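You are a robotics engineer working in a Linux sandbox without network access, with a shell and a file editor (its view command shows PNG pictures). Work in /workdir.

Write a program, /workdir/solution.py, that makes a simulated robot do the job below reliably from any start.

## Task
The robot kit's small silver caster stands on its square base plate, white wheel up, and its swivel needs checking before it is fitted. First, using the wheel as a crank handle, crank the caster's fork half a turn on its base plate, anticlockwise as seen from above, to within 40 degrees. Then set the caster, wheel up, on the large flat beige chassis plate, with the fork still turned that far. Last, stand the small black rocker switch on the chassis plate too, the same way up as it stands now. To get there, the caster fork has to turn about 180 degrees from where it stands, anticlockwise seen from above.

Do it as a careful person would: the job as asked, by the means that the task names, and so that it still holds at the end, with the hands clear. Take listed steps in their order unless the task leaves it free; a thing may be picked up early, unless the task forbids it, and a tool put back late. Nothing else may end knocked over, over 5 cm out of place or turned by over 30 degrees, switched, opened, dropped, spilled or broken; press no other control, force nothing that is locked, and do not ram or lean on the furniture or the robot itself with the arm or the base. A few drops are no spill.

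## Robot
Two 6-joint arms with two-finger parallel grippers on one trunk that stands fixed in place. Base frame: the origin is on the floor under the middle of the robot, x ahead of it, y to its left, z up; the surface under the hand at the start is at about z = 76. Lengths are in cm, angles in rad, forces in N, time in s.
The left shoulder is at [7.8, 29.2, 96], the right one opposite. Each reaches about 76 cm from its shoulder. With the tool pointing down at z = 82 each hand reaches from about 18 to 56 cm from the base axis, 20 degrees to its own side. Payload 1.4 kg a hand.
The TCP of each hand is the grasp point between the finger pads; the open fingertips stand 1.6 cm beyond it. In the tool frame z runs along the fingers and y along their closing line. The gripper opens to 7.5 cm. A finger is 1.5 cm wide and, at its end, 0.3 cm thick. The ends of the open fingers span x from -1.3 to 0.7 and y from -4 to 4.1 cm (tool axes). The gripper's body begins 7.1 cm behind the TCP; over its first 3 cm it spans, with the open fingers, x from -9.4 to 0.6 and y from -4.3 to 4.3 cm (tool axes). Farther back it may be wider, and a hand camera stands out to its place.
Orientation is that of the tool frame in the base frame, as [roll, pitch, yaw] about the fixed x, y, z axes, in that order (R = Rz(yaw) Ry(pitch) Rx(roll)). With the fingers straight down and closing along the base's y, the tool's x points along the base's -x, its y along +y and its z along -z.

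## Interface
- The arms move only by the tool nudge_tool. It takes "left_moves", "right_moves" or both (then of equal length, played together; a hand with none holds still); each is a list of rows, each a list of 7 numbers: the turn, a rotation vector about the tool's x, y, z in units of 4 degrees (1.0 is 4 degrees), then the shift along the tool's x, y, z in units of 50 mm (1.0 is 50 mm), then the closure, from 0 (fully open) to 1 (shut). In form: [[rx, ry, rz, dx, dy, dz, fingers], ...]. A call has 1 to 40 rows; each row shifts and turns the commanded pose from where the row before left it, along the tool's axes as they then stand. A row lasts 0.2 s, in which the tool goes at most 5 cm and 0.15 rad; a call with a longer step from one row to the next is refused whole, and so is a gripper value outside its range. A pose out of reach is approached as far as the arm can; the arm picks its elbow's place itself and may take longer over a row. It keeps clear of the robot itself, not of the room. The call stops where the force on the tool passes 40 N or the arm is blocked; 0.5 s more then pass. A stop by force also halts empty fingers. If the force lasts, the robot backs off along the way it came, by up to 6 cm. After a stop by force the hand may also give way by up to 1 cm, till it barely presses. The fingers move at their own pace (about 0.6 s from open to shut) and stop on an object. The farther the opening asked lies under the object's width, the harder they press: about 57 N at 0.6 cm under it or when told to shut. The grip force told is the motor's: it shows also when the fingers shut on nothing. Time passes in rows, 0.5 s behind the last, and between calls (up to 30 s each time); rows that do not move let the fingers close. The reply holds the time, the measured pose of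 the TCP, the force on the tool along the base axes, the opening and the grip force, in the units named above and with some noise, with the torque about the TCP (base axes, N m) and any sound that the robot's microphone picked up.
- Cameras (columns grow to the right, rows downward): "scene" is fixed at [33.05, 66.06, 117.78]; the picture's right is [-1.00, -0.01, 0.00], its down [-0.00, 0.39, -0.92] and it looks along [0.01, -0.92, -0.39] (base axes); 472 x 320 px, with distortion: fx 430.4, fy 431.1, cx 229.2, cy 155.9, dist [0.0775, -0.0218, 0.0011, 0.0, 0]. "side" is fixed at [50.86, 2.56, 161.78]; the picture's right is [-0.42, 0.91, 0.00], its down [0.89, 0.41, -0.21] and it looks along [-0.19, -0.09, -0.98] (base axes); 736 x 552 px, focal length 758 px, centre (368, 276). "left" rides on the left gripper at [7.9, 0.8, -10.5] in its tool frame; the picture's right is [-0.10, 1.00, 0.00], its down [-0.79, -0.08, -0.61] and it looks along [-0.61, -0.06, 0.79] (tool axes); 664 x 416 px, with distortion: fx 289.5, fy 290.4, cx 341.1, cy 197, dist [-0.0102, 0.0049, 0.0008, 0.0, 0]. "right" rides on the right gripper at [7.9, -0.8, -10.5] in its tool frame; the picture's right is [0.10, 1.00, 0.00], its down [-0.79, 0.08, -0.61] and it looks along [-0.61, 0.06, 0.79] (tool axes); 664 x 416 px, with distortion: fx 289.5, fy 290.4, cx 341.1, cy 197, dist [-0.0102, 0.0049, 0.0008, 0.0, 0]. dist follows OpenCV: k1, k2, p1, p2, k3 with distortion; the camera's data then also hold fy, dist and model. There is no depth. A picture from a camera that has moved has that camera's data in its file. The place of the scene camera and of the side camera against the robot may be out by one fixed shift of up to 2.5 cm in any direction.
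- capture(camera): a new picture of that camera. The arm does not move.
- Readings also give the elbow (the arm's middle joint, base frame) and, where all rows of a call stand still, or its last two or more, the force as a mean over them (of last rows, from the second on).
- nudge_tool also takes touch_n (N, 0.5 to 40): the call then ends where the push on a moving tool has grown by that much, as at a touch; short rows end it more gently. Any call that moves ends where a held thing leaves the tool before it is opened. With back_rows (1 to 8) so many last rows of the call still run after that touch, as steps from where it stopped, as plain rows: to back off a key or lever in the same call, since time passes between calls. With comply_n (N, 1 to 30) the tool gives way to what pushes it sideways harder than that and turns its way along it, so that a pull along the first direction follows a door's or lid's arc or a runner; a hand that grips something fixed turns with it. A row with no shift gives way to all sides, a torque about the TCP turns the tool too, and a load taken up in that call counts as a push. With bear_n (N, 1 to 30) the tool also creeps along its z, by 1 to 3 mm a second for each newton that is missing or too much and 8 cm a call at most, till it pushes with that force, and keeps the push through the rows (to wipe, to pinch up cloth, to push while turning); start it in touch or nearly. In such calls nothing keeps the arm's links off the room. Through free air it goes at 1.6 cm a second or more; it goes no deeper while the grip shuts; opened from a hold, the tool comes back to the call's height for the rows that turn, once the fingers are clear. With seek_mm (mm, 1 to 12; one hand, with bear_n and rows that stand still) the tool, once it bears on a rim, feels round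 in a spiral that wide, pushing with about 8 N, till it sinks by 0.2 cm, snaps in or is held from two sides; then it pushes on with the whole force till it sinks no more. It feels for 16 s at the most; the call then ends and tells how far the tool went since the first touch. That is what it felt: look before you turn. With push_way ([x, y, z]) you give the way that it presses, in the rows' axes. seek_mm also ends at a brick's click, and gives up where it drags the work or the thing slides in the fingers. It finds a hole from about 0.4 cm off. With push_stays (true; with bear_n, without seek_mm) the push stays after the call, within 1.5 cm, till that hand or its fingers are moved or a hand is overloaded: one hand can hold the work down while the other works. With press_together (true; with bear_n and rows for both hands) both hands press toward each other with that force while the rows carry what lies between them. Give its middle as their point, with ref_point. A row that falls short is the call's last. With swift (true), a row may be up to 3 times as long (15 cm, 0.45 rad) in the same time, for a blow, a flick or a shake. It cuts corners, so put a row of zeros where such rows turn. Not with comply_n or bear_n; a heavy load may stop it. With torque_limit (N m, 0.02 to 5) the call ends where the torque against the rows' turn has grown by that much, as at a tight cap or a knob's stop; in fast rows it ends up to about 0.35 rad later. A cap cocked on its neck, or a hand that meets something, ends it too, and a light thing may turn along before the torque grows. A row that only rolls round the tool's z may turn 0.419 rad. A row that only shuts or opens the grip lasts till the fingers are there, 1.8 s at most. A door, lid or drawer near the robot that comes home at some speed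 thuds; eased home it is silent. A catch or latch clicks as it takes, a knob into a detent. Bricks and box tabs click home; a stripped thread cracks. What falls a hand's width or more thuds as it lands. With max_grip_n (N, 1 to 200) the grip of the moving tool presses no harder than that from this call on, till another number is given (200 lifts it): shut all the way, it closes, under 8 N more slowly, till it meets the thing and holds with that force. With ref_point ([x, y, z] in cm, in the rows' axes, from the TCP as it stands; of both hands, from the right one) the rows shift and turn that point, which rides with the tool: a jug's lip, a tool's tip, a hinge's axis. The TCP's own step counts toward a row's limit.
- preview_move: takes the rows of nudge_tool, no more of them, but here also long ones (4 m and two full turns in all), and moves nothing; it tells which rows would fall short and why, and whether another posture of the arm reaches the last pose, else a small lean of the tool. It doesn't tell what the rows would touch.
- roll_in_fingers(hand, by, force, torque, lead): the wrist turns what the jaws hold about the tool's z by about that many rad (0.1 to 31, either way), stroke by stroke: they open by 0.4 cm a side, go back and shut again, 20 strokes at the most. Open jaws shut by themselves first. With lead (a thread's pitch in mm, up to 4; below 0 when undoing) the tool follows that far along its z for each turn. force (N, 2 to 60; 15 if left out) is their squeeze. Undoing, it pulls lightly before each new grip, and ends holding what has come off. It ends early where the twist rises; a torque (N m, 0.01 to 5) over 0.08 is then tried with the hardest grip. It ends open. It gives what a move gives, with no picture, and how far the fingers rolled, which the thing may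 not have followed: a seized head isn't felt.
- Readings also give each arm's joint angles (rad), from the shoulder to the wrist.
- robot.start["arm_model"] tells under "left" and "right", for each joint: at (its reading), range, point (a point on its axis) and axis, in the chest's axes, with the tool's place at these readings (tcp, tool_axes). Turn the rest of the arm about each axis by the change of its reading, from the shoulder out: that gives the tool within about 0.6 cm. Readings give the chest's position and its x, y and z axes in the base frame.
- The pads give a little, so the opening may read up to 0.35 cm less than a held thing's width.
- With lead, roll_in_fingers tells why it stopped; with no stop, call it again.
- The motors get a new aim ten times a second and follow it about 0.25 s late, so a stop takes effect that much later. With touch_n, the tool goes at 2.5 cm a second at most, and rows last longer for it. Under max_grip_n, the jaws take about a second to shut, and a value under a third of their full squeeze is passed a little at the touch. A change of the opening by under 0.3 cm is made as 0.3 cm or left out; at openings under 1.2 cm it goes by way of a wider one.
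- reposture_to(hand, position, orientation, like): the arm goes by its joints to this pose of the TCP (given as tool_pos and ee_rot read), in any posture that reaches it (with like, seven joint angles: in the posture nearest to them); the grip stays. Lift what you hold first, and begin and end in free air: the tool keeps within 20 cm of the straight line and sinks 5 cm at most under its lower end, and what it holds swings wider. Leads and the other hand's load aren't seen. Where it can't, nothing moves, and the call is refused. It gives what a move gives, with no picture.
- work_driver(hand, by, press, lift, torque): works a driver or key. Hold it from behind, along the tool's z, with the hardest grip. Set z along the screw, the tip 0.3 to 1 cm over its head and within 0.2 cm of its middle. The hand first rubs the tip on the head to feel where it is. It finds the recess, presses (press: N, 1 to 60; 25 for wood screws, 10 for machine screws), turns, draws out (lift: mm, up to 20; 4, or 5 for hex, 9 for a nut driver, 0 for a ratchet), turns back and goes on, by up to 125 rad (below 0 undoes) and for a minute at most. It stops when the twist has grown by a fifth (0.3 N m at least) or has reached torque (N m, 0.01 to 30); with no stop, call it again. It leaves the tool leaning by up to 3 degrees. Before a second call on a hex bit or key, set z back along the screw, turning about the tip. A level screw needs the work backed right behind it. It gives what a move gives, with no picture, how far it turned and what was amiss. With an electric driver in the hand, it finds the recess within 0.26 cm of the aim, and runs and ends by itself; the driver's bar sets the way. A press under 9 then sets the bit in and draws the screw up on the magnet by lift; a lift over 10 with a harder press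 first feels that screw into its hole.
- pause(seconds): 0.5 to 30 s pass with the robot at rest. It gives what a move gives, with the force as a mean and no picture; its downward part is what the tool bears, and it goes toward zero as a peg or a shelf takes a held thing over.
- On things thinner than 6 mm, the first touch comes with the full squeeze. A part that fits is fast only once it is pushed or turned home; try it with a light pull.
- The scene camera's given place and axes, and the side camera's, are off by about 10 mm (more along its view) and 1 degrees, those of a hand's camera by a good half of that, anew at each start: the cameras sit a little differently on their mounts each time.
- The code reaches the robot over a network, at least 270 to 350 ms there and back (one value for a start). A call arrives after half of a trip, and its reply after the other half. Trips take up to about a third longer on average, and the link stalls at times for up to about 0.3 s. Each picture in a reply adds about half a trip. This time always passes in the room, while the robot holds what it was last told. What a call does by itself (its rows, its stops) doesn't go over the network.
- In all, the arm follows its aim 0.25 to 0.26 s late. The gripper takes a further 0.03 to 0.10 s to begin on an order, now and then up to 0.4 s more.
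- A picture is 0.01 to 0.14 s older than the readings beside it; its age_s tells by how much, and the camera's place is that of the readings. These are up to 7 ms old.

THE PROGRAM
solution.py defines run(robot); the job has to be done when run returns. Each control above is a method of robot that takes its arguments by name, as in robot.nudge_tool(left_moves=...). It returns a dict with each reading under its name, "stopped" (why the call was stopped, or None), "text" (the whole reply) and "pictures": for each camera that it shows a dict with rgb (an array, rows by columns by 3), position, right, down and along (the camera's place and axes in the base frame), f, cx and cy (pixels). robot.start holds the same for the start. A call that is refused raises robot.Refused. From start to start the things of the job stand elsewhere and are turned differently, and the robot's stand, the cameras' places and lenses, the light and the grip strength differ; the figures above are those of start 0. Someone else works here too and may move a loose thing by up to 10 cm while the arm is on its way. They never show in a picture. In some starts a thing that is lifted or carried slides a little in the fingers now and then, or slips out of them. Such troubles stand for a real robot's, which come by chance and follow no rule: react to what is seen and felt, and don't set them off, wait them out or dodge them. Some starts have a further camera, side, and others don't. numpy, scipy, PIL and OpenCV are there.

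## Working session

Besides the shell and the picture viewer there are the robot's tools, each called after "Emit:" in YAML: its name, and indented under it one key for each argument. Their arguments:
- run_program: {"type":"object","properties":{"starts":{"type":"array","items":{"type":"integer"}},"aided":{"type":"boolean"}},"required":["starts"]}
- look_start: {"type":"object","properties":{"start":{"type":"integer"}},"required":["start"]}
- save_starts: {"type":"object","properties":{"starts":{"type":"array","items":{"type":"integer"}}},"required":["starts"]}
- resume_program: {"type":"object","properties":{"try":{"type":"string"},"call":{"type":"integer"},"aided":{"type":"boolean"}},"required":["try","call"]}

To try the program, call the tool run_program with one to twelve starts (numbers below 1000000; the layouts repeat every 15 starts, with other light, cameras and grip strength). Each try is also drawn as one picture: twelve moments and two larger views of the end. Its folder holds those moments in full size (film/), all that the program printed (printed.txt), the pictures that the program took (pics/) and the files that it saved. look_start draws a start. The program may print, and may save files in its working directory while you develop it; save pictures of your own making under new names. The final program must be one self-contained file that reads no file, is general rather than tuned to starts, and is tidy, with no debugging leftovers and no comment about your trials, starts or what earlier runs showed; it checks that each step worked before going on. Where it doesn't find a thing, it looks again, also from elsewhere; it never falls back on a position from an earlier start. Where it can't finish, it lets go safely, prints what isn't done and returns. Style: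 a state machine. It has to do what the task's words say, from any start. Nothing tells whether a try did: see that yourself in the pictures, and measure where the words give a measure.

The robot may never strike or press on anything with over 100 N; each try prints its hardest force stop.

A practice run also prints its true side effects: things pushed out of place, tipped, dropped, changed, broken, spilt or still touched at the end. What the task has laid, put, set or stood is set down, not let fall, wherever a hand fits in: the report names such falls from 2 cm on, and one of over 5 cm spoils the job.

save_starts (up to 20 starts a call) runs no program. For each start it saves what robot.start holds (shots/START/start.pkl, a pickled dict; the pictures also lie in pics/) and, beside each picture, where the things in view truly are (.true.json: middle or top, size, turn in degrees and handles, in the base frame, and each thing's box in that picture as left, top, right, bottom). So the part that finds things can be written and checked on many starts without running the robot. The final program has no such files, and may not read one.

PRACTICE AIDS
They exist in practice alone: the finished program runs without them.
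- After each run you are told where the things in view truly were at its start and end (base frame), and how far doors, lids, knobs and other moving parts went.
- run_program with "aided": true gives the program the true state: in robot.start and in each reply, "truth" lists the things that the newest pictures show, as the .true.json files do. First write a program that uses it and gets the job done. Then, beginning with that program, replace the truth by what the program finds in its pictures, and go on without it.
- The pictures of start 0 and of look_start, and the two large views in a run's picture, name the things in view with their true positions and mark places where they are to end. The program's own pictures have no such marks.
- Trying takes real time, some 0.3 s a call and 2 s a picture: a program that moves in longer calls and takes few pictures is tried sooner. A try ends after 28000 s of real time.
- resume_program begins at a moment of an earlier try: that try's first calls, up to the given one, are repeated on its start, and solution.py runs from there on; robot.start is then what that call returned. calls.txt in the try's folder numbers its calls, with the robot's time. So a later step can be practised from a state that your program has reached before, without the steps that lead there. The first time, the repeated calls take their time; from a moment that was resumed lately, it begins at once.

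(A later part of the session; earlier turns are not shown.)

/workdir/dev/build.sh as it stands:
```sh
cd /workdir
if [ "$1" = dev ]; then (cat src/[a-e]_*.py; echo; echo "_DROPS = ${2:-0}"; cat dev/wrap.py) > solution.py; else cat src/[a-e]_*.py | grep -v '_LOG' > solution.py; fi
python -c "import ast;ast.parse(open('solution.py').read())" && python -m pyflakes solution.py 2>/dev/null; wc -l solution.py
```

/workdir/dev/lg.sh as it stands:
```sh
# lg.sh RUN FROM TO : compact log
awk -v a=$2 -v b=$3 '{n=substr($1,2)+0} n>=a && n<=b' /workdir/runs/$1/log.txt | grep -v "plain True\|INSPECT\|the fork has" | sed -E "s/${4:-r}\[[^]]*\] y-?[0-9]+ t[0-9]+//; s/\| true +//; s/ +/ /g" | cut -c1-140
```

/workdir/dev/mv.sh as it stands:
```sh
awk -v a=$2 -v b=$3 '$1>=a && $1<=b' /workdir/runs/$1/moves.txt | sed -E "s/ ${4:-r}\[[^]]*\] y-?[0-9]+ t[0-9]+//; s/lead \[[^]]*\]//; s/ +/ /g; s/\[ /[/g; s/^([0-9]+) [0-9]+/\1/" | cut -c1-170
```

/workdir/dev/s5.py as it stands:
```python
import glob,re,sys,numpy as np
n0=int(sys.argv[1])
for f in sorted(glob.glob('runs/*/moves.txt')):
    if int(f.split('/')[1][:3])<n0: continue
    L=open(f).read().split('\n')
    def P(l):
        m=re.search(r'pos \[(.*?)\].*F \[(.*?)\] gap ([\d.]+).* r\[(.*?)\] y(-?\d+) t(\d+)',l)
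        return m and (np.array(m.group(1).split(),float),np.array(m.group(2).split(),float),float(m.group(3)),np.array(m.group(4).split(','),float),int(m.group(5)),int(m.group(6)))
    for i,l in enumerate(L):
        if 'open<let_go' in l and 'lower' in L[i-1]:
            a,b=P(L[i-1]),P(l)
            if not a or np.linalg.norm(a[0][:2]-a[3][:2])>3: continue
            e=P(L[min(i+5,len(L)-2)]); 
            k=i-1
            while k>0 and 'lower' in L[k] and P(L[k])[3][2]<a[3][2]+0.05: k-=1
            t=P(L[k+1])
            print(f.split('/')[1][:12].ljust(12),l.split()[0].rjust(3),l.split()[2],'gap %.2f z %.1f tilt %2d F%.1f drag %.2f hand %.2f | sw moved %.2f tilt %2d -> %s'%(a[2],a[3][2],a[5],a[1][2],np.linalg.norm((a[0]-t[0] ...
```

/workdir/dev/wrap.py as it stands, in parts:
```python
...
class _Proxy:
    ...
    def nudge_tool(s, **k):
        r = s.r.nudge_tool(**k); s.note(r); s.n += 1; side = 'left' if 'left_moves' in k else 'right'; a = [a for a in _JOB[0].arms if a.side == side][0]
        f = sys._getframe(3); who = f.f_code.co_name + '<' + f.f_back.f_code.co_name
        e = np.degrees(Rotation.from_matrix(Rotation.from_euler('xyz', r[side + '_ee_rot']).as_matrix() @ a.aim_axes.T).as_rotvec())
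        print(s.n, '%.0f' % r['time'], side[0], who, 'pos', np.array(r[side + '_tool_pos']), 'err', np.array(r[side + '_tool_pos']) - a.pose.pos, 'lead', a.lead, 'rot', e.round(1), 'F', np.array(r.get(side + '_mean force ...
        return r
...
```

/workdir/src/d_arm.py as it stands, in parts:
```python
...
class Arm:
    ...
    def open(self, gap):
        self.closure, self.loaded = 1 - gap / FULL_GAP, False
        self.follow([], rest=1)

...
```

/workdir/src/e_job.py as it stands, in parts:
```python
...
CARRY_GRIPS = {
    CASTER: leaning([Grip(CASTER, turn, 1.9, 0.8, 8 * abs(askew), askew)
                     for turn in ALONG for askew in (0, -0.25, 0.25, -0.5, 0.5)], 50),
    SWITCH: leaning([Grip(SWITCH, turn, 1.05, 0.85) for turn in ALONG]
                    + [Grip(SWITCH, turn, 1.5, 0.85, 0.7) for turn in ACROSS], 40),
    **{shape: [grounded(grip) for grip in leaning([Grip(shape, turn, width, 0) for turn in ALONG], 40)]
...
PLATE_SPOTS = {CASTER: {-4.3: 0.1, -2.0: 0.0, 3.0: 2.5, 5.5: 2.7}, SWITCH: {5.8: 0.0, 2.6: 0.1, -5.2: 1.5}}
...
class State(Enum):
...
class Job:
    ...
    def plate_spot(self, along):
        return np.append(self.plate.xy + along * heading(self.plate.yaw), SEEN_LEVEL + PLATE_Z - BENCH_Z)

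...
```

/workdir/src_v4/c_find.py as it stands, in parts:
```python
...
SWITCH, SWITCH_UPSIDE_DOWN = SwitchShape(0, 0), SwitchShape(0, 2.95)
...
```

```bash
cd /workdir && cat > dev/s6.py <<'E'
import glob,re,sys,numpy as np
n0=int(sys.argv[1])
from collections import Counter
C=Counter()
for f in sorted(glob.glob('runs/*/moves.txt')):
    run=int(f.split('/')[1][:3])
    if run<n0: continue
    L=open(f).read().split('\n')
    def P(l):
        m=re.search(r'pos \[(.*?)\].*gap ([\d.]+)\s+c\[(.*?)\] y(-?\d+) t(\d+) r\[(.*?)\] y(-?\d+) t(\d+)',l)
        return m and (np.array(m.group(1).split(),float),float(m.group(2)),np.array(m.group(3).split(','),float),np.array(m.group(6).split(','),float),int(m.group(5)),int(m.group(8)))
    prev=None
    for i,l in enumerate(L):
        if 'steer<carry' in l or 'steer<convey' in l or 'lower<lower' in l:
            a=P(l)
            if not a: continue
            k=2 if np.linalg.norm((a[0]-a[2])[:2])<np.linalg.norm((a[0]-a[3])[:2]) else 3
            d=a[0][2]-a[k][2]
            if 'steer<carry' in l and 'steer<carry' not in L[i-1]: C[run,'cr'[k-2]]+=1
            if prev and prev[0]==i-1 and prev[1]==k and (abs(d-prev[2])>0.3 or abs(a[k+2]-prev[4])>8) and prev[3]>0.7:
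                print(f.split('/')[1].ljust(12),l.split()[0].rjust(3),l.split()[3].ljust(12),'cr'[k-2],'drop %.2f gap %.2f->%.2f tilt %d->%d'%(d-prev[2],prev[3],a[1],prev[4],a[k+2]), 'LOST' if 'stopped' in l else '')
            prev=(i,k,d,a[1],a[k+2])
print(sorted(C.items()))
E
python dev/s6.py 14 | cut -c1-400
```

```text
014_start60  189 lower<lower  r drop -0.33 gap 3.70->3.70 tilt 82->82 
014_start60  241 lower<lower  r drop -0.41 gap 3.67->3.67 tilt 82->82 
014_start60  251 steer<carry  r drop 0.31 gap 1.45->1.45 tilt 82->70 
014_start60  252 steer<carry  r drop 0.23 gap 1.45->1.45 tilt 70->59 
014_start60  253 steer<carry  r drop 0.20 gap 1.45->1.45 tilt 59->47 
014_start60  254 steer<carry  r drop 0.04 gap 1.45->1.45 tilt 47->36 
014_start60  255 steer<carry  r drop -0.11 gap 1.45->1.45 tilt 36->25 
014_start60  256 steer<carry  r drop -0.15 gap 1.45->1.45 tilt 25->15 
014_start61  156 steer<carry  c drop 2.77 gap 1.86->0.00 tilt 1->0 LOST
014_start64  251 lower<lower  r drop -0.42 gap 3.28->3.28 tilt 81->81 
014_start64  252 lower<lower  r drop -0.36 gap 3.28->3.28 tilt 81->81 
014_start64  297 lower<lower  r drop -0.47 gap 3.28->3.28 tilt 81->81 
014_start64  307 steer<carry  r drop 0.26 gap 0.95->0.95 tilt 82->71 
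014_start64  308 steer<carry  r drop 0.32 gap 0.95->0.95 tilt 71->60 
014_start64  309 steer<carry  r drop 0.16 gap 0.95->0.95 tilt 60->48 
014_start64  310 steer<carry  r drop 0.18 gap 0.95->0.95 tilt 48->37 
014_start64  311 steer<carry  r drop 0.10 gap 0.95->0.95 tilt 37->26 
014_start64  312 steer<carry  r drop 0.08 gap 0.95->0.95 tilt 26->16 
015_start63  265 lower<lower  r drop -0.37 gap 3.30->3.30 tilt 169->169 
015_start63  412 lower<lower  r drop -0.49 gap 3.15->3.15 tilt 169->169 
015_start63  424 steer<convey r drop 0.11 gap 0.97->0.97 tilt 168->155 
015_start63  425 steer<convey r drop 0.22 gap 0.97->0.97 tilt 155->141 
015_start63  426 steer<convey r drop 0.13 gap 0.97->0.97 tilt 141->128 
015_start63  427 steer<convey r drop 0.03 gap 0.97->0.97 tilt 128->115 
015_start63  428 steer<convey r drop 0.08 gap 0.97->0.97 tilt 115->102 
015_start63  429 steer<convey r drop -0.16 gap 0.97->0.97 tilt 102->88 
015_start63  475 lower<lower  r drop -0.32 gap 3.27->3.27 tilt 81->81 
015_start63  522 lower<lower  r drop -0.32 gap 3.27->3.27 tilt 81->81 
015_start63  563 lower<lower  r drop -0.32 gap 3.25->3.25 tilt 81->81 
015_start63  616 steer<convey r drop 0.47 gap 0.95->0.95 tilt 81->67 
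015_start63  617 steer<convey r drop 0.17 gap 0.95->0.95 tilt 67->54 
015_start63  618 steer<convey r drop 0.20 gap 0.95->0.95 tilt 54->41 
015_start63  619 steer<convey r drop 0.11 gap 0.95->0.95 tilt 41->28 
015_start63  620 steer<convey r drop -0.01 gap 0.95->0.95 tilt 28->15 
015_start63  621 steer<convey r drop -0.01 gap 0.95->0.95 tilt 15->4 
015_start64  268 steer<convey r drop 0.42 gap 1.47->1.47 tilt 83->69 
015_start64  269 steer<convey r drop 0.51 gap 1.47->1.47 tilt 69->56 
015_start64  270 steer<convey r drop 0.29 gap 1.47->1.47 tilt 56->42 
015_start64  271 steer<convey r drop 0.31 gap 1.47->1.47 tilt 42->29 
015_start64  272 steer<convey r drop 0.13 gap 1.47->1.47 tilt 29->15 
015_start64  273 steer<convey r drop 0.01 gap 1.47->1.47 tilt 15->2 
015_start64  386 steer<convey r drop 0.38 gap 1.47->1.47 tilt 81->70 
015_start64  387 steer<convey r drop 0.32 gap 1.47->1.47 tilt 70->58 
015_start64  388 steer<convey r drop 0.27 gap 1.47->1.47 tilt 58->46 
015_start64  389 steer<convey r drop 0.15 gap 1.47->1.47 tilt 46->35 
015_start64  390 steer<convey r drop 0.14 gap 1.47->1.47 tilt 35->22 
015_start64  391 steer<convey r drop -0.05 gap 1.47->1.47 tilt 22->11 
015_start65   42 steer<convey c drop 2.32 gap 1.83->1.11 tilt 3->0 
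015_start65  198 steer<carry  c drop 1.13 gap 1.88->1.85 tilt 1->0 
015_start65  414 steer<convey r drop 0.27 gap 1.47->1.46 tilt 82->69 
015_start65  415 steer<convey r drop 0.20 gap 1.46->1.46 tilt 69->55 
015_start65  416 steer<convey r drop 0.11 gap 1.46->1.46 tilt 55->42 
015_start65  417 steer<convey r drop -0.02 gap 1.46->1.46 tilt 42->29 
015_start65  418 steer<convey r drop -0.10 gap 1.46->1.46 tilt 29->17 
017_start79  118 steer<carry  c drop 2.05 gap 1.84->0.00 tilt 2->0 LOST
018_start97  219 steer<carry  c drop 0.75 gap 1.83->1.83 tilt 4->2 
018_start97  220 steer<carry  c drop -1.15 gap 1.83->1.83 tilt 2->2 
018_start97  221 steer<carry  c drop 0.36 gap 1.83->1.83 tilt 2->2 
018_start99   48 steer<convey c drop 1.09 gap 1.82->1.94 tilt 1->26 
018_start99   49 steer<convey c drop 1.20 gap 1.94->0.00 tilt 26->0 LOST
020_start111 303 steer<convey r drop -0.36 gap 1.47->1.47 tilt 9->2 
020_start112 295 lower<lower  r drop -0.35 gap 3.56->3.56 tilt 82->82 
020_start112 296 lower<lower  r drop -0.38 gap 3.56->3.56 tilt 82->82 
020_start112 345 lower<lower  r drop -0.44 gap 3.67->3.67 tilt 82->82 
020_start112 356 steer<convey r drop 0.42 gap 1.47->1.47 tilt 82->69 
020_start112 357 steer<convey r drop 0.30 gap 1.47->1.47 tilt 69->55 
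020_start112 358 steer<convey r drop 0.22 gap 1.47->1.47 tilt 55->42 
020_start112 359 steer<convey r drop 0.09 gap 1.47->1.47 tilt 42->28 
020_start112 360 steer<convey r drop 0.07 gap 1.47->1.47 tilt 28->15 
020_start112 361 steer<convey r drop -0.06 gap 1.47->1.47 tilt 15->4 
020_start113 126 steer<convey c drop 2.32 gap 1.87->0.00 tilt 2->0 LOST
021_start122  40 steer<carry  c drop 1.52 gap 1.86->1.61 tilt 3->0 
021_start122 228 steer<convey c drop 2.77 gap 1.87->1.36 tilt 0->0 LOST
021_start123  69 steer<carry  c drop 2.54 gap 1.88->1.30 tilt 2->0 LOST
021_start123 331 lower<lower  r drop -0.34 gap 3.55->3.55 tilt 82->82 
021_start126 157 steer<convey c drop 2.36 gap 1.85->1.26 tilt 2->6 LOST
021_start127 216 steer<convey c drop 2.19 gap 1.88->1.49 tilt 0->0 LOST
021_start132  49 steer<convey c drop 1.89 gap 1.87->1.30 tilt 4->0 LOST
[((14, 'c'), 6), ((14, 'r'), 11), ((15, 'c'), 7), ((15, 'r'), 22), ((16, 'c'), 14), ((16, 'r'), 10), ((17, 'c'), 12), ((17, 'r'), 10), ((18, 'c'), 9), ((18, 'r'), 6), ((19, 'c'), 7), ((19, 'r'), 5), ((20, 'c'), 20), ((20, 'r'), 18), ((21, 'c'), 26), ((21, 'r'), 15)]
```

```bash
cd /workdir && ls runs/021_start126; sed -n 150,160p runs/021_start126/calls.txt | cut -c1-260
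```

```text
calls.txt
film
film.png
log.pkl
log.txt
moves.txt
pics
printed.txt
solution.py
150 270.3 s nudge_tool
151 271.8 s nudge_tool
152 273.3 s nudge_tool
153 274.8 s nudge_tool
154 276.2 s nudge_tool
155 277.7 s nudge_tool
156 279.2 s nudge_tool
157 281.2 s nudge_tool
158 282.9 s nudge_tool
159 284.2 s nudge_tool
160 285.4 s nudge_tool
```

```bash
cd /workdir && cp solution.py /tmp/sol_dev.py && cat > solution.py <<'E'
def run(robot):
    def show(tag, r):
        print(tag, r["right_finger_gap"], r["right_gripper_force"])
    show("start", robot.start)
    for asked in (1.4, 1.3, 1.2, 1.0, 0.0):
        show(asked, robot.nudge_tool(right_moves=[[0] * 6 + [1 - asked / 7.5]] * 3))
E
```

```text
(no output)
```

Emit:
resume_program:
  try: "runs/021_start126"
  call: 151
  aided: true

```text
start 126: the program ran to its end; ended at 279 s after 5 calls; force stops 0; side effects: caster fork is still touched; picture: runs/022_start126/film.png
truly, at the start (base frame, cm): caster fork middle [46.6, 11.2, 76.7], turned to -0.0 degrees (shut 0.0, open 360.0); caster middle [46.6, 11.1, 76.1], turned 35.0 degrees; chassis plate middle [47.3, -11.9, 76.1], turned 83.0 degrees; rocker switch middle [47.1, 5.7, 76.7], turned -70.0 degrees; caster wheel middle [46.1, 12.5, 78.0], turned to 0.0 degrees (shut 0.0, open 360.0); rocker middle [47.1, 5.7, 77.5], turned to 11.0 degrees (shut 11.0, open -11.0); sprung contact middle [65.0, 16.2, 78.9], slid to 0.0 (shut 0.0, open 0.3); test key middle [65.6, 10.6, 78.3], slid to -0.0 (shut 0.0, open 0.3); battery clip middle [64.0, 31.2, 76.3], turned -95.0 degrees; cell tester middle [67.5, 13.2, 77.6], turned -90.0 degrees; battery lead middle [63.6, 34.8, 76.2]; ribbon end middle [67.7, 27.2, 76.3], turned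 to -0.0 degrees (shut 0.0, open 75.0); ribbon end middle [67.8, 28.7, 76.3], turned to -0.0 degrees (shut 0.0, open 75.0); cross screwdriver middle [70.0, 4.5, 77.5], turned -4.0 degrees; ribbon span middle [70.6, 27.8, 76.4], turned to -0.8 degrees (shut 0.0, open 75.0); barrel plug middle [66.4, 37.5, 76.4], turned -89.0 degrees
truly, at the end (base frame, cm): caster fork middle [38.6, 6.5, 77.1], turned to 188.1 degrees (shut 0.0, open 360.0); caster middle [38.6, 6.6, 76.6], turned 6.0 degrees; chassis plate middle [47.3, -11.9, 76.1], turned 83.0 degrees; rocker switch middle [47.1, 5.7, 76.7], turned -70.0 degrees; caster wheel middle [38.6, 5.2, 78.5], turned to 181.1 degrees (shut 0.0, open 360.0); rocker middle [47.1, 5.7, 77.5], turned to 11.0 degrees (shut 11.0, open -11.0); test key middle [65.6, 10.6, 78.3], slid to -0.0 (shut 0.0, open 0.3); wire offcut middle [63.8, -8.2, 77.5], turned -104.0 degrees; sprung contact middle [65.0, 16.2, 78.9], slid to 0.0 (shut 0.0, open 0.3); steel parts dish middle [65.0, -8.5, 78.1], turned -90.0 degrees; wire offcut middle [65.0, -8.5, 77.5], turned -92.0 degrees; cell tester middle [67.5, 13.2, 77.6], turned -90.0 degrees; cross screwdriver middle [70.0, 4.5, 77.5], turned -4.0 degrees; wire offcut middle [66.2, -8.8, 77.5], turned -80.0 degrees; battery clip middle [64.0, 31.2, 76.3], turned -95.0 degrees; ribbon end middle [67.7, 27.2, 76.3], turned to -0.0 degrees (shut 0.0, open 75.0)
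truly, parts that move: caster fork turns from 0 (shut) to 360 (open) degrees: -0 at the start, -29.7 to 188.1 on the way, 188.1 at the end; caster wheel turns from 0 (shut) to 360 (open) degrees: 0 at the start, -24.3 to 181.1 on the way, 181.1 at the end; rocker turns from 11 (shut) to -11 (open) degrees: 11 at the start, 11 to 11 on the way, 11 at the end; sprung contact slides from 0 (shut) to 3 (open) mm: 0 at the start, 0 to 0 on the way, 0 at the end; test key slides from 0 (shut) to 3 (open) mm: -0 at the start, -0 to -0 on the way, -0 at the end; ribbon end turns from 0 (shut) to 75 (open) degrees: -0 at the start, -0 to -0 on the way, -0 at the end; ribbon end turns from 0 (shut) to 75 (open) degrees: -0 at the start, -0 to -0 on the way, -0 at the end; ribbon span turns from 0 (shut) to 75 (open) degrees: -0.8 at the start, -0.8 to -0.8 on the way, -0.8 at the end
start 1.85 18.8
1.4 1.85 18.9
1.3 1.85 18.6
1.2 1.85 18.7
1.0 1.85 18.8
0.0 1.85 18.2
```

```bash
cd /workdir && cp /tmp/sol_dev.py solution.py && sh dev/lg.sh 021_start127 28 85 r | cut -c1-125; n=$(grep "closed to 1.78" runs/021_start127/log.txt | sed -E 's/\[([0-9]+)\].*/\1/'); sh dev/mv.sh 021_start127 $((n-4)) $((n+5)) r | cut -c1-150;  n=$(grep "closed to 1.88" runs/021_start127/log.txt | sed -E 's/\[([0-9]+)\].*/\1/'); sh dev/mv.sh 021_start127 $((n-4)) $((n+5)) r | cut -c1-150; python dev/s5.py 21
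```

```text
[30] look 10 l z82.3 caster [61.41 20.96 76.88] [116. 42.] sc 1.09 mg 0.13 c[51.6, 19.9, 76.1] y-17 t0 f-24
[30] setback: the caster is not where it was
[30] SURVEY
[49] plate 18 (array([ 48.5, -21. ]), 237) [0.7 1. ] ([48.8, -21.4], -122.0)
[49] survey caster [52.18 19.67 76.9 ] [ 28. 160.] sc 1.13 mg 0.13 switch [41.98 12.68 76.23] [46.] sc 1.25 mg 0.64 (array([ 
[53] look 19 l z85.5 caster [52.06 19.84 76.55] [ 27. 159.] sc 1.18 mg 0.15 c[51.6, 19.9, 76.1] y-17 t0 f-24
[53] CRANK
[53] grasp left caster turn -90 askew 0 lean 5 width 2.4
[57] look 20 l z84.3 caster [52.02 19.62 75.91] [ 23. 158.] sc 1.02 mg 0.06 c[51.6, 19.9, 76.1] y-17 t0 f-24
[60] look 21 l z81.5 caster [51.91 19.45 75.85] [ 22. 160.] sc 1.05 mg 0.07 c[51.6, 19.9, 76.1] y-17 t0 f-24
[65] setback: the left fingers closed to 1.78 cm instead of 2.4 cm
[72] look 22 l z83.6 caster [51.96 20.43 75.69] [102. -20.] sc 1.10 mg 0.13 c[51.6, 20.6, 76.1] y-16 t0 f44
[72] plain False swivel -28
[74] look 23 l z85.6 caster [52.24 20.72 76.3 ] [ 98. -20.] sc 1.08 mg 0.12 c[51.6, 20.6, 76.1] y-16 t0 f44
[74] CRANK
[74] grasp left caster turn -90 askew 0 lean 5 width 2.4
[78] look 24 l z84.1 caster [52.19 20.82 75.92] [ 98. -20.] sc 1.09 mg 0.14 c[51.6, 20.6, 76.1] y-16 t0 f44
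[81] look 25 l z81.4 caster [52.1 20.68 75.86] [ 97. -20.] sc 1.09 mg 0.15 c[51.6, 20.6, 76.1] y-16 t0 f44
61 l steer<grasp pos [53.14 20.49 80.51] err [-0.13 0.12 -0.07] rot [0.1 -0.3 0.4] F [-3.7 1.1 0.6] gap 4.49 c[51.6, 19.9, 76.1] y-17 t0 f-24 
62 l steer<grasp pos [53.15 20.28 79.62] err [-0.11 0.04 -0.15] rot [0.2 -0. 0.4] F [-3.9 1.4 0.1] gap 4.49 c[51.6, 19.9, 76.1] y-17 t0 f-24 
63 l steer<grasp pos [53.38 20.07 78.94] err [0.12 -0.04 -0.01] rot [0.1 -0.3 0.4] F [-9.4 1.4 0.8] gap 4.49 c[51.6, 19.9, 76.1] y-17 t0 f-24 
64 l grip<grasp pos [53.34 20.02 78.79] err [0.08 -0.09 -0.16] rot [-0. -0.4 0.1] F [-1.81 0.84 0.84] gap 2.08 c[51.6, 20.6, 76.1] y-16 t0 f48 
65 l grip<grasp pos [53.34 19.99 78.79] err [0.08 -0.12 -0.16] rot [-0. -0.4 0.1] F [-4.89 1.2 0.74] gap 1.78 c[51.6, 20.6, 76.1] y-16 t0 f48 
66 l get_clear<run pos [53.34 19.98 78.79] err [0.08 -0.13 -0.16] rot [-0. -0.4 0.1] F [-4.86 1.31 0.72] gap 1.78 c[51.6, 20.6, 76.1] y-16 t0 f48 
67 l open<let_go pos [53.34 19.97 78.78] err [0.08 -0.14 -0.17] rot [-0. -0.4 0.1] F [-5.14 1.54 0.63] gap 4.39 c[51.6, 20.6, 76.1] y-16 t0 f48 
68 l steer<let_go pos [53.13 20.14 78.87] err [-0.1 -0.03 -0.88] rot [0.2 0.1 0.2] F [3.3 -0.8 -1. ] gap 4.39 c[51.6, 20.6, 76.1] y-16 t0 f44 
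69 l steer<let_go pos [52.75 20.27 79.75] err [-0.45 0.03 -0.8 ] rot [0.4 1.3 0.2] F [4.4 -1. -2.6] gap 4.39 c[51.6, 20.6, 76.1] y-16 t0 f44 
70 l steer<let_go pos [53.05 20.24 81.23] err [-0.13 -0.06 -0.12] rot [0.3 1. 0.2] F [-0.2 0.8 -2.1] gap 4.39 c[51.6, 20.6, 76.1] y-16 t0 f44 
83 l steer<grasp pos [51.76 22.2 79.9 ] err [-0.01 0. 0.13] rot [0. -0.6 0.3] F [-0.5 -0.8 1.1] gap 4.69 c[51.6, 20.6, 76.1] y-16 t0 f44 
84 l steer<grasp pos [51.47 22.21 78.79] err [-0.35 0.05 -0.16] rot [0.3 0.3 0.1] F [-4.1 0. 0.4] gap 4.69 c[51.6, 20.6, 76.1] y-16 t0 f44 
85 l steer<grasp pos [51.8 22.16 78.88] err [-0.02 -0. -0.07] rot [0.2 -0.1 0.1] F [-6. 0.1 1.5] gap 4.69 c[51.6, 20.6, 76.1] y-16 t0 f44 
86 l grip<grasp pos [51.82 22.16 78.9 ] err [0. -0. -0.05] rot [-0.1 -0.2 -0.1] F [-4.58 0.19 0.52] gap 1.88 c[51.3, 21.3, 76.1] y-12 t0 f89 
87 l grip<grasp pos [51.82 22.16 78.9 ] err [0. -0. -0.05] rot [-0.1 -0.2 -0.1] F [-4.78 0.54 0.76] gap 1.88 c[51.3, 21.3, 76.1] y-12 t0 f89 
88 l get_clear<run pos [51.82 22.16 78.9 ] err [0. -0. -0.05] rot [-0.1 -0.2 -0.1] F [-4.76 0.46 0.59] gap 1.88 c[51.3, 21.3, 76.1] y-12 t0 f89 
89 l open<let_go pos [51.83 22.17 78.89] err [0.01 0.01 -0.06] rot [-0.1 -0.2 -0.1] F [-4.53 0.4 0.87] gap 4.49 c[51.3, 21.3, 76.1] y-12 t0 f89 
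90 l steer<let_go pos [51.54 22.19 79.01] err [-0.21 0.04 -0.74] rot [-0. 0.5 -0.1] F [-0.8 -0.4 -0.8] gap 4.49 c[51.3, 21.3, 76.1] y-12 t0 f89 
91 l steer<let_go pos [51.46 22.2 79.96] err [-0.22 0.06 -0.59] rot [0.1 1.2 -0.1] F [-0.4 0.5 -1.8] gap 4.49 c[51.3, 21.3, 76.1] y-12 t0 f89 
92 l steer<let_go pos [51.61 22.2 80.89] err [0. 0.06 -0.46] rot [0.2 1.3 -0.1] F [0. -0.7 -1.7] gap 4.49 c[51.3, 21.3, 76.1] y-12 t0 f89 
021_start122 316 l gap 1.00 z 76.7 tilt  2 F4.0 drag 0.05 hand 0.03 | sw moved 0.10 tilt  0 -> 0
021_start122 361 r gap 0.97 z 77.0 tilt  4 F3.7 drag 0.01 hand 0.05 | sw moved 0.10 tilt  0 -> 0
021_start123 307 r gap 0.96 z 77.0 tilt  1 F2.9 drag 0.02 hand 0.27 | sw moved 0.76 tilt 24 -> 82
021_start123 366 r gap 1.47 z 76.7 tilt  0 F3.7 drag 0.22 hand 0.36 | sw moved 0.00 tilt  0 -> 0
021_start123 412 r gap 0.99 z 77.0 tilt  1 F4.1 drag 0.02 hand 0.03 | sw moved 0.00 tilt  0 -> 0
021_start124 210 r gap 1.50 z 77.0 tilt  1 F4.1 drag 0.01 hand 0.06 | sw moved 0.00 tilt  0 -> 0
021_start125 229 r gap 0.99 z 77.0 tilt  0 F3.8 drag 0.09 hand 0.04 | sw moved 0.00 tilt  0 -> 0
021_start126 258 l gap 0.94 z 77.0 tilt  4 F3.0 drag 0.36 hand 0.12 | sw moved 0.00 tilt  0 -> 0
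021_start127 328 r gap 0.96 z 77.0 tilt  5 F3.8 drag 0.01 hand 0.10 | sw moved 0.10 tilt  0 -> 0
021_start128 197 r gap 1.49 z 77.0 tilt  1 F3.8 drag 0.07 hand 0.14 | sw moved 0.00 tilt  0 -> 0
021_start129 255 r gap 0.99 z 77.0 tilt  3 F2.9 drag 0.01 hand 0.15 | sw moved 0.10 tilt  0 -> 0
021_start130 227 r gap 0.99 z 77.0 tilt  1 F4.4 drag 0.05 hand 0.04 | sw moved 0.00 tilt  0 -> 0
021_start131 205 r gap 0.98 z 77.0 tilt  1 F4.7 drag 0.00 hand 0.05 | sw moved 0.00 tilt  0 -> 0
021_start132 352 r gap 0.97 z 77.0 tilt  4 F4.3 drag 0.11 hand 0.14 | sw moved 0.10 tilt  0 -> 0
021_start133 222 r gap 0.99 z 77.0 tilt  3 F3.7 drag 0.03 hand 0.05 | sw moved 0.00 tilt  0 -> 0
```

```bash
cd /workdir && cat > dev/swtest.py <<'E'


# ---- switch set-down test
_N = [0]; _ALL = list(CARRY_GRIPS[SWITCH]); _SPOTS = dict(PLATE_SPOTS[SWITCH]); _rng = np.random.default_rng(1)
def _next(self):
    if self.unsure: return State.INSPECT
    if self.things["switch"].shape is not SWITCH: return State.RAISE_SWITCH
    if _N[0] >= _COUNT: return State.DONE
    _N[0] += 1
    width = _WIDTHS[_N[0] % len(_WIDTHS)]
    CARRY_GRIPS[SWITCH] = [g._replace(cost=g.cost - 0.7 * (g.width > 1.2) + 3 * (abs(g.width - width) > 0.1)) for g in _ALL]
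    far = [a for a in _SPOTS if np.linalg.norm(self.plate_spot(a) - self.things["switch"].pos) > 2]
    PLATE_SPOTS[SWITCH] = {far[_rng.integers(len(far))]: 0.0}
    return State.CARRY_SWITCH
Job.next_state = _next; Job.MAX_STEPS = 200; Job.MAX_SETBACKS = 40
E
sh dev/build.sh dev 0; (echo "_COUNT = 20; _WIDTHS = (1.05, 1.5)"; cat dev/swtest.py) >> solution.py; sed -i 's/\[:900\]/[:900 if "_COUNT" not in globals() else 60]/' dev/wrap.py solution.py; python -c "import ast;ast.parse(open('solution.py').read())"
```

```text
1364 solution.py
```

Emit:
run_program:
  starts: [111,112,123,102,113,119]
  aided: true

```text
start 111: the program ran to its end; ended at 2425 s after 1434 calls; force stops 0; side effects: chassis was pushed out of place; offcut was pushed out of place; picture: runs/023_start111/film.png
truly, at the start (base frame, cm): caster fork middle [46.6, 11.2, 76.7], turned to -0.0 degrees (shut 0.0, open 360.0); caster middle [46.6, 11.1, 76.1], turned 35.0 degrees; chassis plate middle [47.3, -11.9, 76.1], turned 83.0 degrees; rocker switch middle [47.1, 5.7, 76.7], turned -70.0 degrees; caster wheel middle [46.1, 12.5, 78.0], turned to 0.0 degrees (shut 0.0, open 360.0); rocker middle [47.1, 5.7, 77.5], turned to 11.0 degrees (shut 11.0, open -11.0); sprung contact middle [65.0, 16.2, 78.9], slid to 0.0 (shut 0.0, open 0.3); test key middle [65.6, 10.6, 78.3], slid to -0.0 (shut 0.0, open 0.3)
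truly, at the end (base frame, cm): caster fork middle [46.6, 11.2, 76.7], turned to -0.0 degrees (shut 0.0, open 360.0); caster middle [46.6, 11.1, 76.1], turned 35.0 degrees; chassis plate middle [45.5, -7.1, 76.1], turned 83.0 degrees; rocker switch middle [38.2, 0.7, 76.7], turned -171.0 degrees; pliers middle [46.8, -51.7, 76.8], turned -20.0 degrees; sponge middle [41.0, -66.0, 77.6]; caster wheel middle [46.1, 12.5, 78.0], turned to 0.0 degrees (shut 0.0, open 360.0); battery lead middle [63.6, 34.8, 76.2]; battery clip middle [64.0, 31.2, 76.3], turned -95.0 degrees; 9 volt battery middle [65.7, 42.3, 76.8], turned -90.0 degrees; AA battery middle [65.3, 46.2, 76.7], turned 0.0 degrees; AA battery middle [65.3, 47.7, 76.7], turned 0.0 degrees; solder reel middle [67.2, -37.6, 77.3], turned -90.0 degrees; AA battery middle [65.3, 49.1, 76.7], turned 0.0 degrees; kitchen scale tare button middle [50.4, -70.5, 77.9], slid to -0.0 (shut 0.0, open 0.2); AA battery middle [65.3, 50.5, 76.7], turned 0.0 degrees
truly, parts that move: caster fork turns from 0 (shut) to 360 (open) degrees: -0 at the start, -0 to -0 on the way, -0 at the end; caster wheel turns from 0 (shut) to 360 (open) degrees: 0 at the start, 0 to 0 on the way, 0 at the end; rocker turns from 11 (shut) to -11 (open) degrees: 11 at the start, 11 to 11 on the way, 11 at the end; sprung contact slides from 0 (shut) to 3 (open) mm: 0 at the start, 0 to 0 on the way, 0 at the end; test key slides from 0 (shut) to 3 (open) mm: -0 at the start, -0 to -0 on the way, -0 at the end; ribbon end turns from 0 (shut) to 75 (open) degrees: -0 at the start, -0 to -0 on the way, -0 at the end; ribbon end turns from 0 (shut) to 75 (open) degrees: -0 at the start, -0 to -0 on the way, -0 at the end; ribbon span turns from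 0 (shut) to 75 (open) degrees: -0.8 at the start, -0.8 to -0.8 on the way, -0.8 at the end
SURVEY SWITCH (l5) SWITCH (r5) SWITCH (r10) SWITCH (r5) ? ?  cpu 299

start 112: the program ran to its end; ended at 1453 s after 899 calls; force stops 0; side effects: none; picture: runs/023_start112/film.png
truly, at the start (base frame, cm): caster fork middle [60.4, 20.9, 76.7], turned to -0.0 degrees (shut 0.0, open 360.0); caster middle [60.5, 20.8, 76.1], turned 44.0 degrees; chassis plate middle [48.8, -21.4, 76.1], turned -122.0 degrees; rocker switch middle [41.9, 12.7, 76.7], turned 49.0 degrees; rocker middle [41.9, 12.7, 77.5], turned to 11.0 degrees (shut 11.0, open -11.0); caster wheel middle [59.8, 22.1, 78.0], turned to 0.0 degrees (shut 0.0, open 360.0); battery clip middle [69.0, 31.2, 76.3], turned -95.0 degrees; sprung contact middle [70.0, 16.2, 78.9], slid to 0.0 (shut 0.0, open 0.3); battery lead middle [68.6, 34.8, 76.2]; test key middle [70.6, 10.6, 78.3], slid to -0.0 (shut 0.0, open 0.3)
truly, at the end (base frame, cm): caster fork middle [60.4, 20.9, 76.7], turned to -0.0 degrees (shut 0.0, open 360.0); caster middle [60.5, 20.8, 76.1], turned 44.0 degrees; chassis plate middle [48.5, -20.4, 76.1], turned -122.0 degrees; rocker switch middle [47.2, -22.4, 77.0], turned 55.0 degrees; pliers middle [51.8, -51.8, 76.8], turned -20.0 degrees; rocker middle [47.2, -22.4, 77.8], turned to 11.0 degrees (shut 11.0, open -11.0); sponge middle [46.0, -66.0, 77.6]; caster wheel middle [59.8, 22.1, 78.0], turned to 0.0 degrees (shut 0.0, open 360.0); battery lead middle [68.6, 34.8, 76.2]; kitchen scale tare button middle [55.4, -70.5, 77.9], slid to -0.0 (shut 0.0, open 0.2); battery clip middle [69.0, 31.2, 76.3], turned -95.0 degrees; 9 volt battery middle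 [70.7, 42.3, 76.8], turned -90.0 degrees; AA battery middle [70.3, 46.2, 76.7], turned 0.0 degrees; AA battery middle [70.3, 47.6, 76.7], turned 0.0 degrees; solder reel middle [72.2, -37.6, 77.3], turned -90.0 degrees; AA battery middle [70.3, 49.1, 76.7], turned 0.0 degrees
truly, parts that move: caster fork turns from 0 (shut) to 360 (open) degrees: -0 at the start, -0 to -0 on the way, -0 at the end; rocker turns from 11 (shut) to -11 (open) degrees: 11 at the start, 11 to 11 on the way, 11 at the end; caster wheel turns from 0 (shut) to 360 (open) degrees: 0 at the start, 0 to 0 on the way, 0 at the end; sprung contact slides from 0 (shut) to 3 (open) mm: 0 at the start, 0 to 0 on the way, 0 at the end; test key slides from 0 (shut) to 3 (open) mm: -0 at the start, -0 to -0 on the way, -0 at the end; kitchen scale tare button slides from 0 (shut) to 2 (open) mm: -0 at the start, -0 to -0 on the way, -0 at the end; ribbon end turns from 0 (shut) to 75 (open) degrees: -0 at the start, -0 to -0 on the way, -0 at the end; ribbon end turns from 0 (shut) to 75 (open) degrees: -0 at the start, -0 to -0 on the way, -0 at the end
SURVEY SWITCH (l5) SWITCH (r10) SWITCH (r10) SWITCH (r10) SW cpu 106

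start 123: the program ran to its end; ended at 1618 s after 1006 calls; force stops 0; side effects: none; picture: runs/023_start123/film.png
truly, at the start (base frame, cm): caster fork middle [50.5, -9.0, 76.7], turned to -0.0 degrees (shut 0.0, open 360.0); caster middle [50.4, -8.9, 76.1], turned -125.0 degrees; chassis plate middle [47.0, -19.6, 76.1], turned -1.0 degrees; rocker switch middle [52.6, -3.2, 76.7], turned 15.0 degrees; caster wheel middle [51.3, -10.1, 78.0], turned to 0.0 degrees (shut 0.0, open 360.0); rocker middle [52.6, -3.2, 77.5], turned to 11.0 degrees (shut 11.0, open -11.0); wire offcut middle [68.8, -13.2, 77.5], turned -104.0 degrees; wire offcut middle [70.0, -13.5, 77.5], turned -92.0 degrees; steel parts dish middle [70.0, -13.5, 78.1], turned -90.0 degrees; pliers middle [51.8, -56.8, 76.8], turned -20.0 degrees; wire offcut middle [71.2, -13.8, 77.5], turned -80.0 degrees; soldering tile middle [71.5, -31.5, 76.3], turned -88.0 degrees
truly, at the end (base frame, cm): caster fork middle [50.5, -9.0, 76.7], turned to -0.0 degrees (shut 0.0, open 360.0); caster middle [50.4, -8.9, 76.1], turned -125.0 degrees; chassis plate middle [49.0, -22.6, 76.1], turned -1.0 degrees; rocker switch middle [41.6, -8.3, 76.7], turned 6.0 degrees; pliers middle [51.8, -56.8, 76.8], turned -20.0 degrees; rocker middle [41.6, -8.3, 77.5], turned to 11.0 degrees (shut 11.0, open -11.0); sponge middle [46.0, -71.0, 77.6]; caster wheel middle [51.3, -10.1, 78.0], turned to 0.0 degrees (shut 0.0, open 360.0); battery lead middle [68.6, 29.8, 76.2]; battery clip middle [69.0, 26.2, 76.3], turned -95.0 degrees; solder reel middle [72.2, -42.6, 77.3], turned -90.0 degrees; soldering tile middle [71.5, -31.5, 76.3], turned -88.0 degrees; barrel plug middle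 [71.4, 32.5, 76.4], turned -89.0 degrees
truly, parts that move: caster fork turns from 0 (shut) to 360 (open) degrees: -0 at the start, -0 to -0 on the way, -0 at the end; caster wheel turns from 0 (shut) to 360 (open) degrees: 0 at the start, 0 to 0 on the way, 0 at the end; rocker turns from 11 (shut) to -11 (open) degrees: 11 at the start, 11 to 11 on the way, 11 at the end; sprung contact slides from 0 (shut) to 3 (open) mm: 0 at the start, 0 to 0 on the way, 0 at the end; test key slides from 0 (shut) to 3 (open) mm: -0 at the start, -0 to -0 on the way, -0 at the end; ribbon end turns from 0 (shut) to 75 (open) degrees: -0 at the start, -0 to -0 on the way, -0 at the end; ribbon end turns from 0 (shut) to 75 (open) degrees: -0 at the start, -0 to -0 on the way, -0 at the end; ribbon span turns from 0 (shut) to 75 (open) degrees: -0.8 at the start, -0.8 to -0.8 on the way, -0.8 at the end
SURVEY SWITCH (l30) SWITCH (r10) SWITCH (r0) SWITCH (r10) SW cpu 104

start 102: the program ran to its end; ended at 1386 s after 870 calls; force stops 0; side effects: none; picture: runs/023_start102/film.png
truly, at the start (base frame, cm): caster fork middle [65.9, 5.7, 76.7], turned to -0.0 degrees (shut 0.0, open 360.0); caster middle [66.0, 5.7, 76.1], turned 88.0 degrees; chassis plate middle [57.4, -8.5, 76.1], turned -86.0 degrees; rocker switch middle [44.0, -3.2, 76.7], turned -89.0 degrees; rocker middle [44.0, -3.2, 77.5], turned to 11.0 degrees (shut 11.0, open -11.0)
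truly, at the end (base frame, cm): caster fork middle [65.9, 5.7, 76.7], turned to -0.0 degrees (shut 0.0, open 360.0); caster middle [66.0, 5.7, 76.1], turned 88.0 degrees; chassis plate middle [53.6, -5.6, 76.1], turned -87.0 degrees; rocker switch middle [53.7, -8.0, 77.0], turned -74.0 degrees; pliers middle [56.8, -51.8, 76.8], turned -20.0 degrees; sponge middle [51.0, -66.0, 77.6]; rocker middle [53.7, -8.0, 77.8], turned to 11.0 degrees (shut 11.0, open -11.0)
truly, parts that move: caster fork turns from 0 (shut) to 360 (open) degrees: -0 at the start, -0 to -0 on the way, -0 at the end; rocker turns from 11 (shut) to -11 (open) degrees: 11 at the start, 11 to 11 on the way, 11 at the end; caster wheel turns from 0 (shut) to 360 (open) degrees: 0 at the start, 0 to 0 on the way, 0 at the end; test key slides from 0 (shut) to 3 (open) mm: -0 at the start, -0 to -0 on the way, -0 at the end; ribbon end turns from 0 (shut) to 75 (open) degrees: -0 at the start, -0 to -0 on the way, -0 at the end; ribbon end turns from 0 (shut) to 75 (open) degrees: -0 at the start, -0 to -0 on the way, -0 at the end; ribbon span turns from 0 (shut) to 75 (open) degrees: -0.8 at the start, -0.8 to -0.8 on the way, -0.8 at the end; sprung contact slides from 0 (shut) to 3 (open) mm: 0 at the start, 0 to 0 on the way, 0 at the end
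SURVEY SWITCH (r20) SWITCH (r25) ? SWITCH (r25) ? SWITCH (r2 cpu 115

start 113: the program ran to its end; ended at 1363 s after 862 calls; force stops 0; side effects: none; picture: runs/023_start113/film.png
truly, at the start (base frame, cm): caster fork middle [38.1, 10.3, 76.7], turned to -0.0 degrees (shut 0.0, open 360.0); caster middle [38.2, 10.2, 76.1], turned 39.0 degrees; chassis plate middle [41.9, -13.6, 76.1], turned -120.0 degrees; rocker switch middle [51.6, 1.2, 76.7], turned 110.0 degrees; caster wheel middle [37.6, 11.6, 78.0], turned to 0.0 degrees (shut 0.0, open 360.0); rocker middle [51.6, 1.2, 77.5], turned to 11.0 degrees (shut 11.0, open -11.0); sprung contact middle [65.0, 16.2, 78.9], slid to 0.0 (shut 0.0, open 0.3); test key middle [65.6, 10.6, 78.3], slid to -0.0 (shut 0.0, open 0.3); battery clip middle [64.0, 31.2, 76.3], turned -95.0 degrees; cell tester middle [67.5, 13.2, 77.6], turned -90.0 degrees; battery lead middle [63.6, 34.8, 76.2]; ribbon end middle [67.7, 27.2, 76.3], turned to -0.0 degrees (shut 0.0, open 75.0); ribbon end middle [67.8, 28.7, 76.3], turned to -0.0 degrees (shut 0.0, open 75.0); wire offcut middle [63.8, -8.2, 77.5], turned -104.0 degrees; wire offcut middle [65.0, -8.5, 77.5], turned -92.0 degrees; steel parts dish middle [65.0, -8.5, 78.1], turned -90.0 degrees
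truly, at the end (base frame, cm): caster fork middle [38.1, 10.3, 76.7], turned to -0.0 degrees (shut 0.0, open 360.0); caster middle [38.2, 10.2, 76.1], turned 39.0 degrees; chassis plate middle [42.4, -15.4, 76.1], turned -118.0 degrees; rocker switch middle [41.3, -17.7, 77.0], turned 141.0 degrees; pliers middle [46.8, -51.8, 76.8], turned -20.0 degrees; rocker middle [41.3, -17.7, 77.8], turned to 11.0 degrees (shut 11.0, open -11.0); sponge middle [41.0, -66.0, 77.6]; caster wheel middle [37.6, 11.6, 78.0], turned to 0.0 degrees (shut 0.0, open 360.0); battery lead middle [63.6, 34.8, 76.2]; battery clip middle [64.0, 31.2, 76.3], turned -95.0 degrees; solder reel middle [67.2, -37.6, 77.3], turned -90.0 degrees; 9 volt battery middle [65.7, 42.3, 76.8], turned -90.0 degrees; AA battery middle [65.3, 46.2, 76.7], turned 0.0 degrees; AA battery middle [65.3, 47.6, 76.7], turned 0.0 degrees; AA battery middle [65.3, 49.1, 76.7], turned 0.0 degrees; kitchen scale tare button middle [50.4, -70.5, 77.9], slid to -0.0 (shut 0.0, open 0.2)
truly, parts that move: caster fork turns from 0 (shut) to 360 (open) degrees: -0 at the start, -0 to -0 on the way, -0 at the end; caster wheel turns from 0 (shut) to 360 (open) degrees: 0 at the start, 0 to 0 on the way, 0 at the end; rocker turns from 11 (shut) to -11 (open) degrees: 11 at the start, 11 to 11 on the way, 11 at the end; sprung contact slides from 0 (shut) to 3 (open) mm: 0 at the start, 0 to 0 on the way, 0 at the end; test key slides from 0 (shut) to 3 (open) mm: -0 at the start, -0 to -0 on the way, -0 at the end; ribbon end turns from 0 (shut) to 75 (open) degrees: -0 at the start, -0 to -0 on the way, -0 at the end; ribbon end turns from 0 (shut) to 75 (open) degrees: -0 at the start, -0 to -0 on the way, -0 at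 the end; ribbon span turns from 0 (shut) to 75 (open) degrees: -0.8 at the start, -0.8 to -0.8 on the way, -0.8 at the end
SURVEY SWITCH (r20) ? SWITCH (r0) SWITCH (r5) SWITCH (r5) SW cpu 81

start 119: the program ran to its end; ended at 4295 s after 1427 calls; force stops 0; side effects: power switch tipped; picture: runs/023_start119/film.png
truly, at the start (base frame, cm): caster fork middle [50.5, 17.8, 76.7], turned to -0.0 degrees (shut 0.0, open 360.0); caster middle [50.5, 17.9, 76.1], turned -171.0 degrees; chassis plate middle [53.7, -14.2, 76.1], turned -24.0 degrees; rocker switch middle [51.4, 4.3, 76.7], turned -173.0 degrees; rocker middle [51.4, 4.3, 77.5], turned to 11.0 degrees (shut 11.0, open -11.0); caster wheel middle [50.3, 16.4, 78.0], turned to 0.0 degrees (shut 0.0, open 360.0)
truly, at the end (base frame, cm): caster fork middle [50.5, 17.8, 76.7], turned to -0.0 degrees (shut 0.0, open 360.0); caster middle [50.5, 17.9, 76.1], turned -171.0 degrees; chassis plate middle [53.2, -13.4, 76.1], turned -20.0 degrees; rocker switch middle [57.2, -15.3, 77.0], turned 118.0 degrees; pliers middle [56.8, -46.7, 76.8], turned -20.0 degrees; sponge middle [51.0, -61.0, 77.6]; caster wheel middle [50.3, 16.4, 78.0], turned to 0.0 degrees (shut 0.0, open 360.0); rocker middle [56.9, -14.7, 77.1], turned to 11.0 degrees (shut 11.0, open -11.0); kitchen scale tare button middle [60.4, -65.5, 77.9], slid to -0.0 (shut 0.0, open 0.2); battery lead middle [73.6, 39.8, 76.2]
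truly, parts that move: caster fork turns from 0 (shut) to 360 (open) degrees: -0 at the start, -0 to -0 on the way, -0 at the end; rocker turns from 11 (shut) to -11 (open) degrees: 11 at the start, 11 to 11 on the way, 11 at the end; caster wheel turns from 0 (shut) to 360 (open) degrees: 0 at the start, 0 to 0 on the way, 0 at the end; sprung contact slides from 0 (shut) to 3 (open) mm: 0 at the start, 0 to 0 on the way, 0 at the end; test key slides from 0 (shut) to 3 (open) mm: -0 at the start, -0 to -0 on the way, -0 at the end; ribbon end turns from 0 (shut) to 75 (open) degrees: -0 at the start, -0 to -0 on the way, -0 at the end; ribbon end turns from 0 (shut) to 75 (open) degrees: -0 at the start, -0 to -0 on the way, -0 at the end; ribbon end turns from 0 (shut) to 75 (open) degrees: -0 at the start, -0 to -0 on the way, -0 at the end
SURVEY SWITCH (l15) ? SWITCH (r20) SWITCH (r20) SWITCH (r15) cpu 1196
```

```bash
cd /workdir && python dev/s5.py 23 > /tmp/s5.txt; python - <<'E'
import re,numpy as np
R=[]
for l in open('/tmp/s5.txt'):
    m=re.search(r'gap ([\d.]+) z ([\d.]+) tilt +(\d+) F(-?[\d.]+) drag ([\d.]+) hand ([\d.]+) \| sw moved ([\d.]+) tilt +(\d+) -> (\d+)',l)
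    v=list(map(float,m.groups()))
    if v[2]<45: R.append(v)
    if v[2]<45 and (v[8]>10 or v[6]>0.45 or v[2]>9): print(l.rstrip())
R=np.array(R)
for name,k in (('along',R[:,0]<1.2),('across',R[:,0]>1.2)):
    print(name,k.sum(),'toppled',(R[k,8]>10).sum(),'tilt pct',np.percentile(R[k,2],[50,90,100]),'moved>0.35',(R[k,6]>0.35).sum())
E
for s in 111 112 123 102 113 119; do echo $s; grep setback runs/023_start$s/log.txt | sed -E 's/\[[0-9]+\] +setback: //; s/[0-9]\.[0-9]+ cm instead/X instead/' | sort | uniq -c; done
```

```text
023_start102 240 r gap 1.48 z 77.0 tilt  1 F2.7 drag 0.42 hand 0.17 | sw moved 0.89 tilt  0 -> 0
023_start102 372 r gap 1.47 z 77.0 tilt  1 F2.1 drag 0.02 hand 0.24 | sw moved 0.50 tilt  0 -> 0
023_start102 454 r gap 1.47 z 77.0 tilt  0 F1.6 drag 0.01 hand 0.22 | sw moved 0.92 tilt  0 -> 0
023_start102 537 r gap 1.47 z 77.0 tilt  0 F3.4 drag 0.07 hand 0.14 | sw moved 0.51 tilt  0 -> 0
023_start102 822 r gap 1.47 z 77.0 tilt  0 F3.4 drag 0.11 hand 0.10 | sw moved 0.51 tilt  0 -> 0
023_start111 187 r gap 0.96 z 77.0 tilt  7 F2.6 drag 0.06 hand 0.01 | sw moved 0.22 tilt 82 -> 82
111
      1 it is not plain how the switch stands
     12 the left arm is at the end of its reach
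      2 the right fingers closed to X instead of 1.5 cm
      1 the right hand does not get to its place
112
123
102
113
119
     40 no hand can take the thing further
      1 the left arm is at the end of its reachTraceback (most recent call last):
  File "<stdin>", line 5, in <module>
AttributeError: 'NoneType' object has no attribute 'groups'
```

```bash
cd /workdir && for s in 111 102 123; do echo $s; grep "  plate" runs/023_start$s/log.txt | sed -E 's/^\[([0-9]+)\].*true \(\[(.*)\], (.*)\)/\1:\2/; s/, /,/' | awk -F: '{if($2!=p) printf "%s ", $0; p=$2}'; echo; done
```

```text
111
20:47.3,-11.9 153:47.3,-11.8 196:46.8,-12.0 226:46.7,-12.3 397:46.7,-12.1 415:46.6,-11.4 482:46.3,-11.5 520:46.1,-11.3 626:46.9,-10.5 648:46.6,-10.3 819:46.3,-9.9 887:46.3,-10.0 909:45.6,-9.2 1038:45.9,-8.7 1081:46.0,-8.8 1103:45.4,-8.0 1227:45.6,-7.6 1270:45.7,-7.7 1290:45.0,-7.4 1375:44.8,-7.3 
102
20:57.4,-8.5 94:57.4,-8.6 115:57.0,-8.7 160:56.0,-8.7 181:56.1,-8.7 202:56.0,-8.8 246:55.6,-8.0 286:55.5,-8.0 313:55.6,-8.2 333:55.5,-8.2 356:55.5,-8.3 378:55.2,-7.8 399:55.3,-7.8 421:55.2,-7.5 443:55.2,-7.6 460:55.0,-6.7 480:54.9,-6.7 543:54.7,-6.1 581:54.3,-5.8 602:54.3,-5.9 661:54.1,-6.0 685:54.2,-6.2 703:54.2,-6.0 743:54.1,-6.0 766:54.2,-6.1 785:54.1,-6.0 808:54.1,-6.1 828:53.9,-5.6 848:53.8,-5.6 869:53.6,-5.6 
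123
20:47.0,-19.6 191:47.5,-20.4 255:47.4,-20.3 276:47.6,-20.7 359:47.6,-21.0 402:47.3,-21.1 443:47.4,-21.5 525:47.5,-21.6 587:47.4,-21.5 608:47.6,-21.9 686:48.6,-22.3 725:48.5,-21.9 745:48.5,-22.5 827:48.4,-22.3 846:48.5,-22.2 863:48.2,-22.3 886:48.2,-22.2 910:48.5,-22.9 
```

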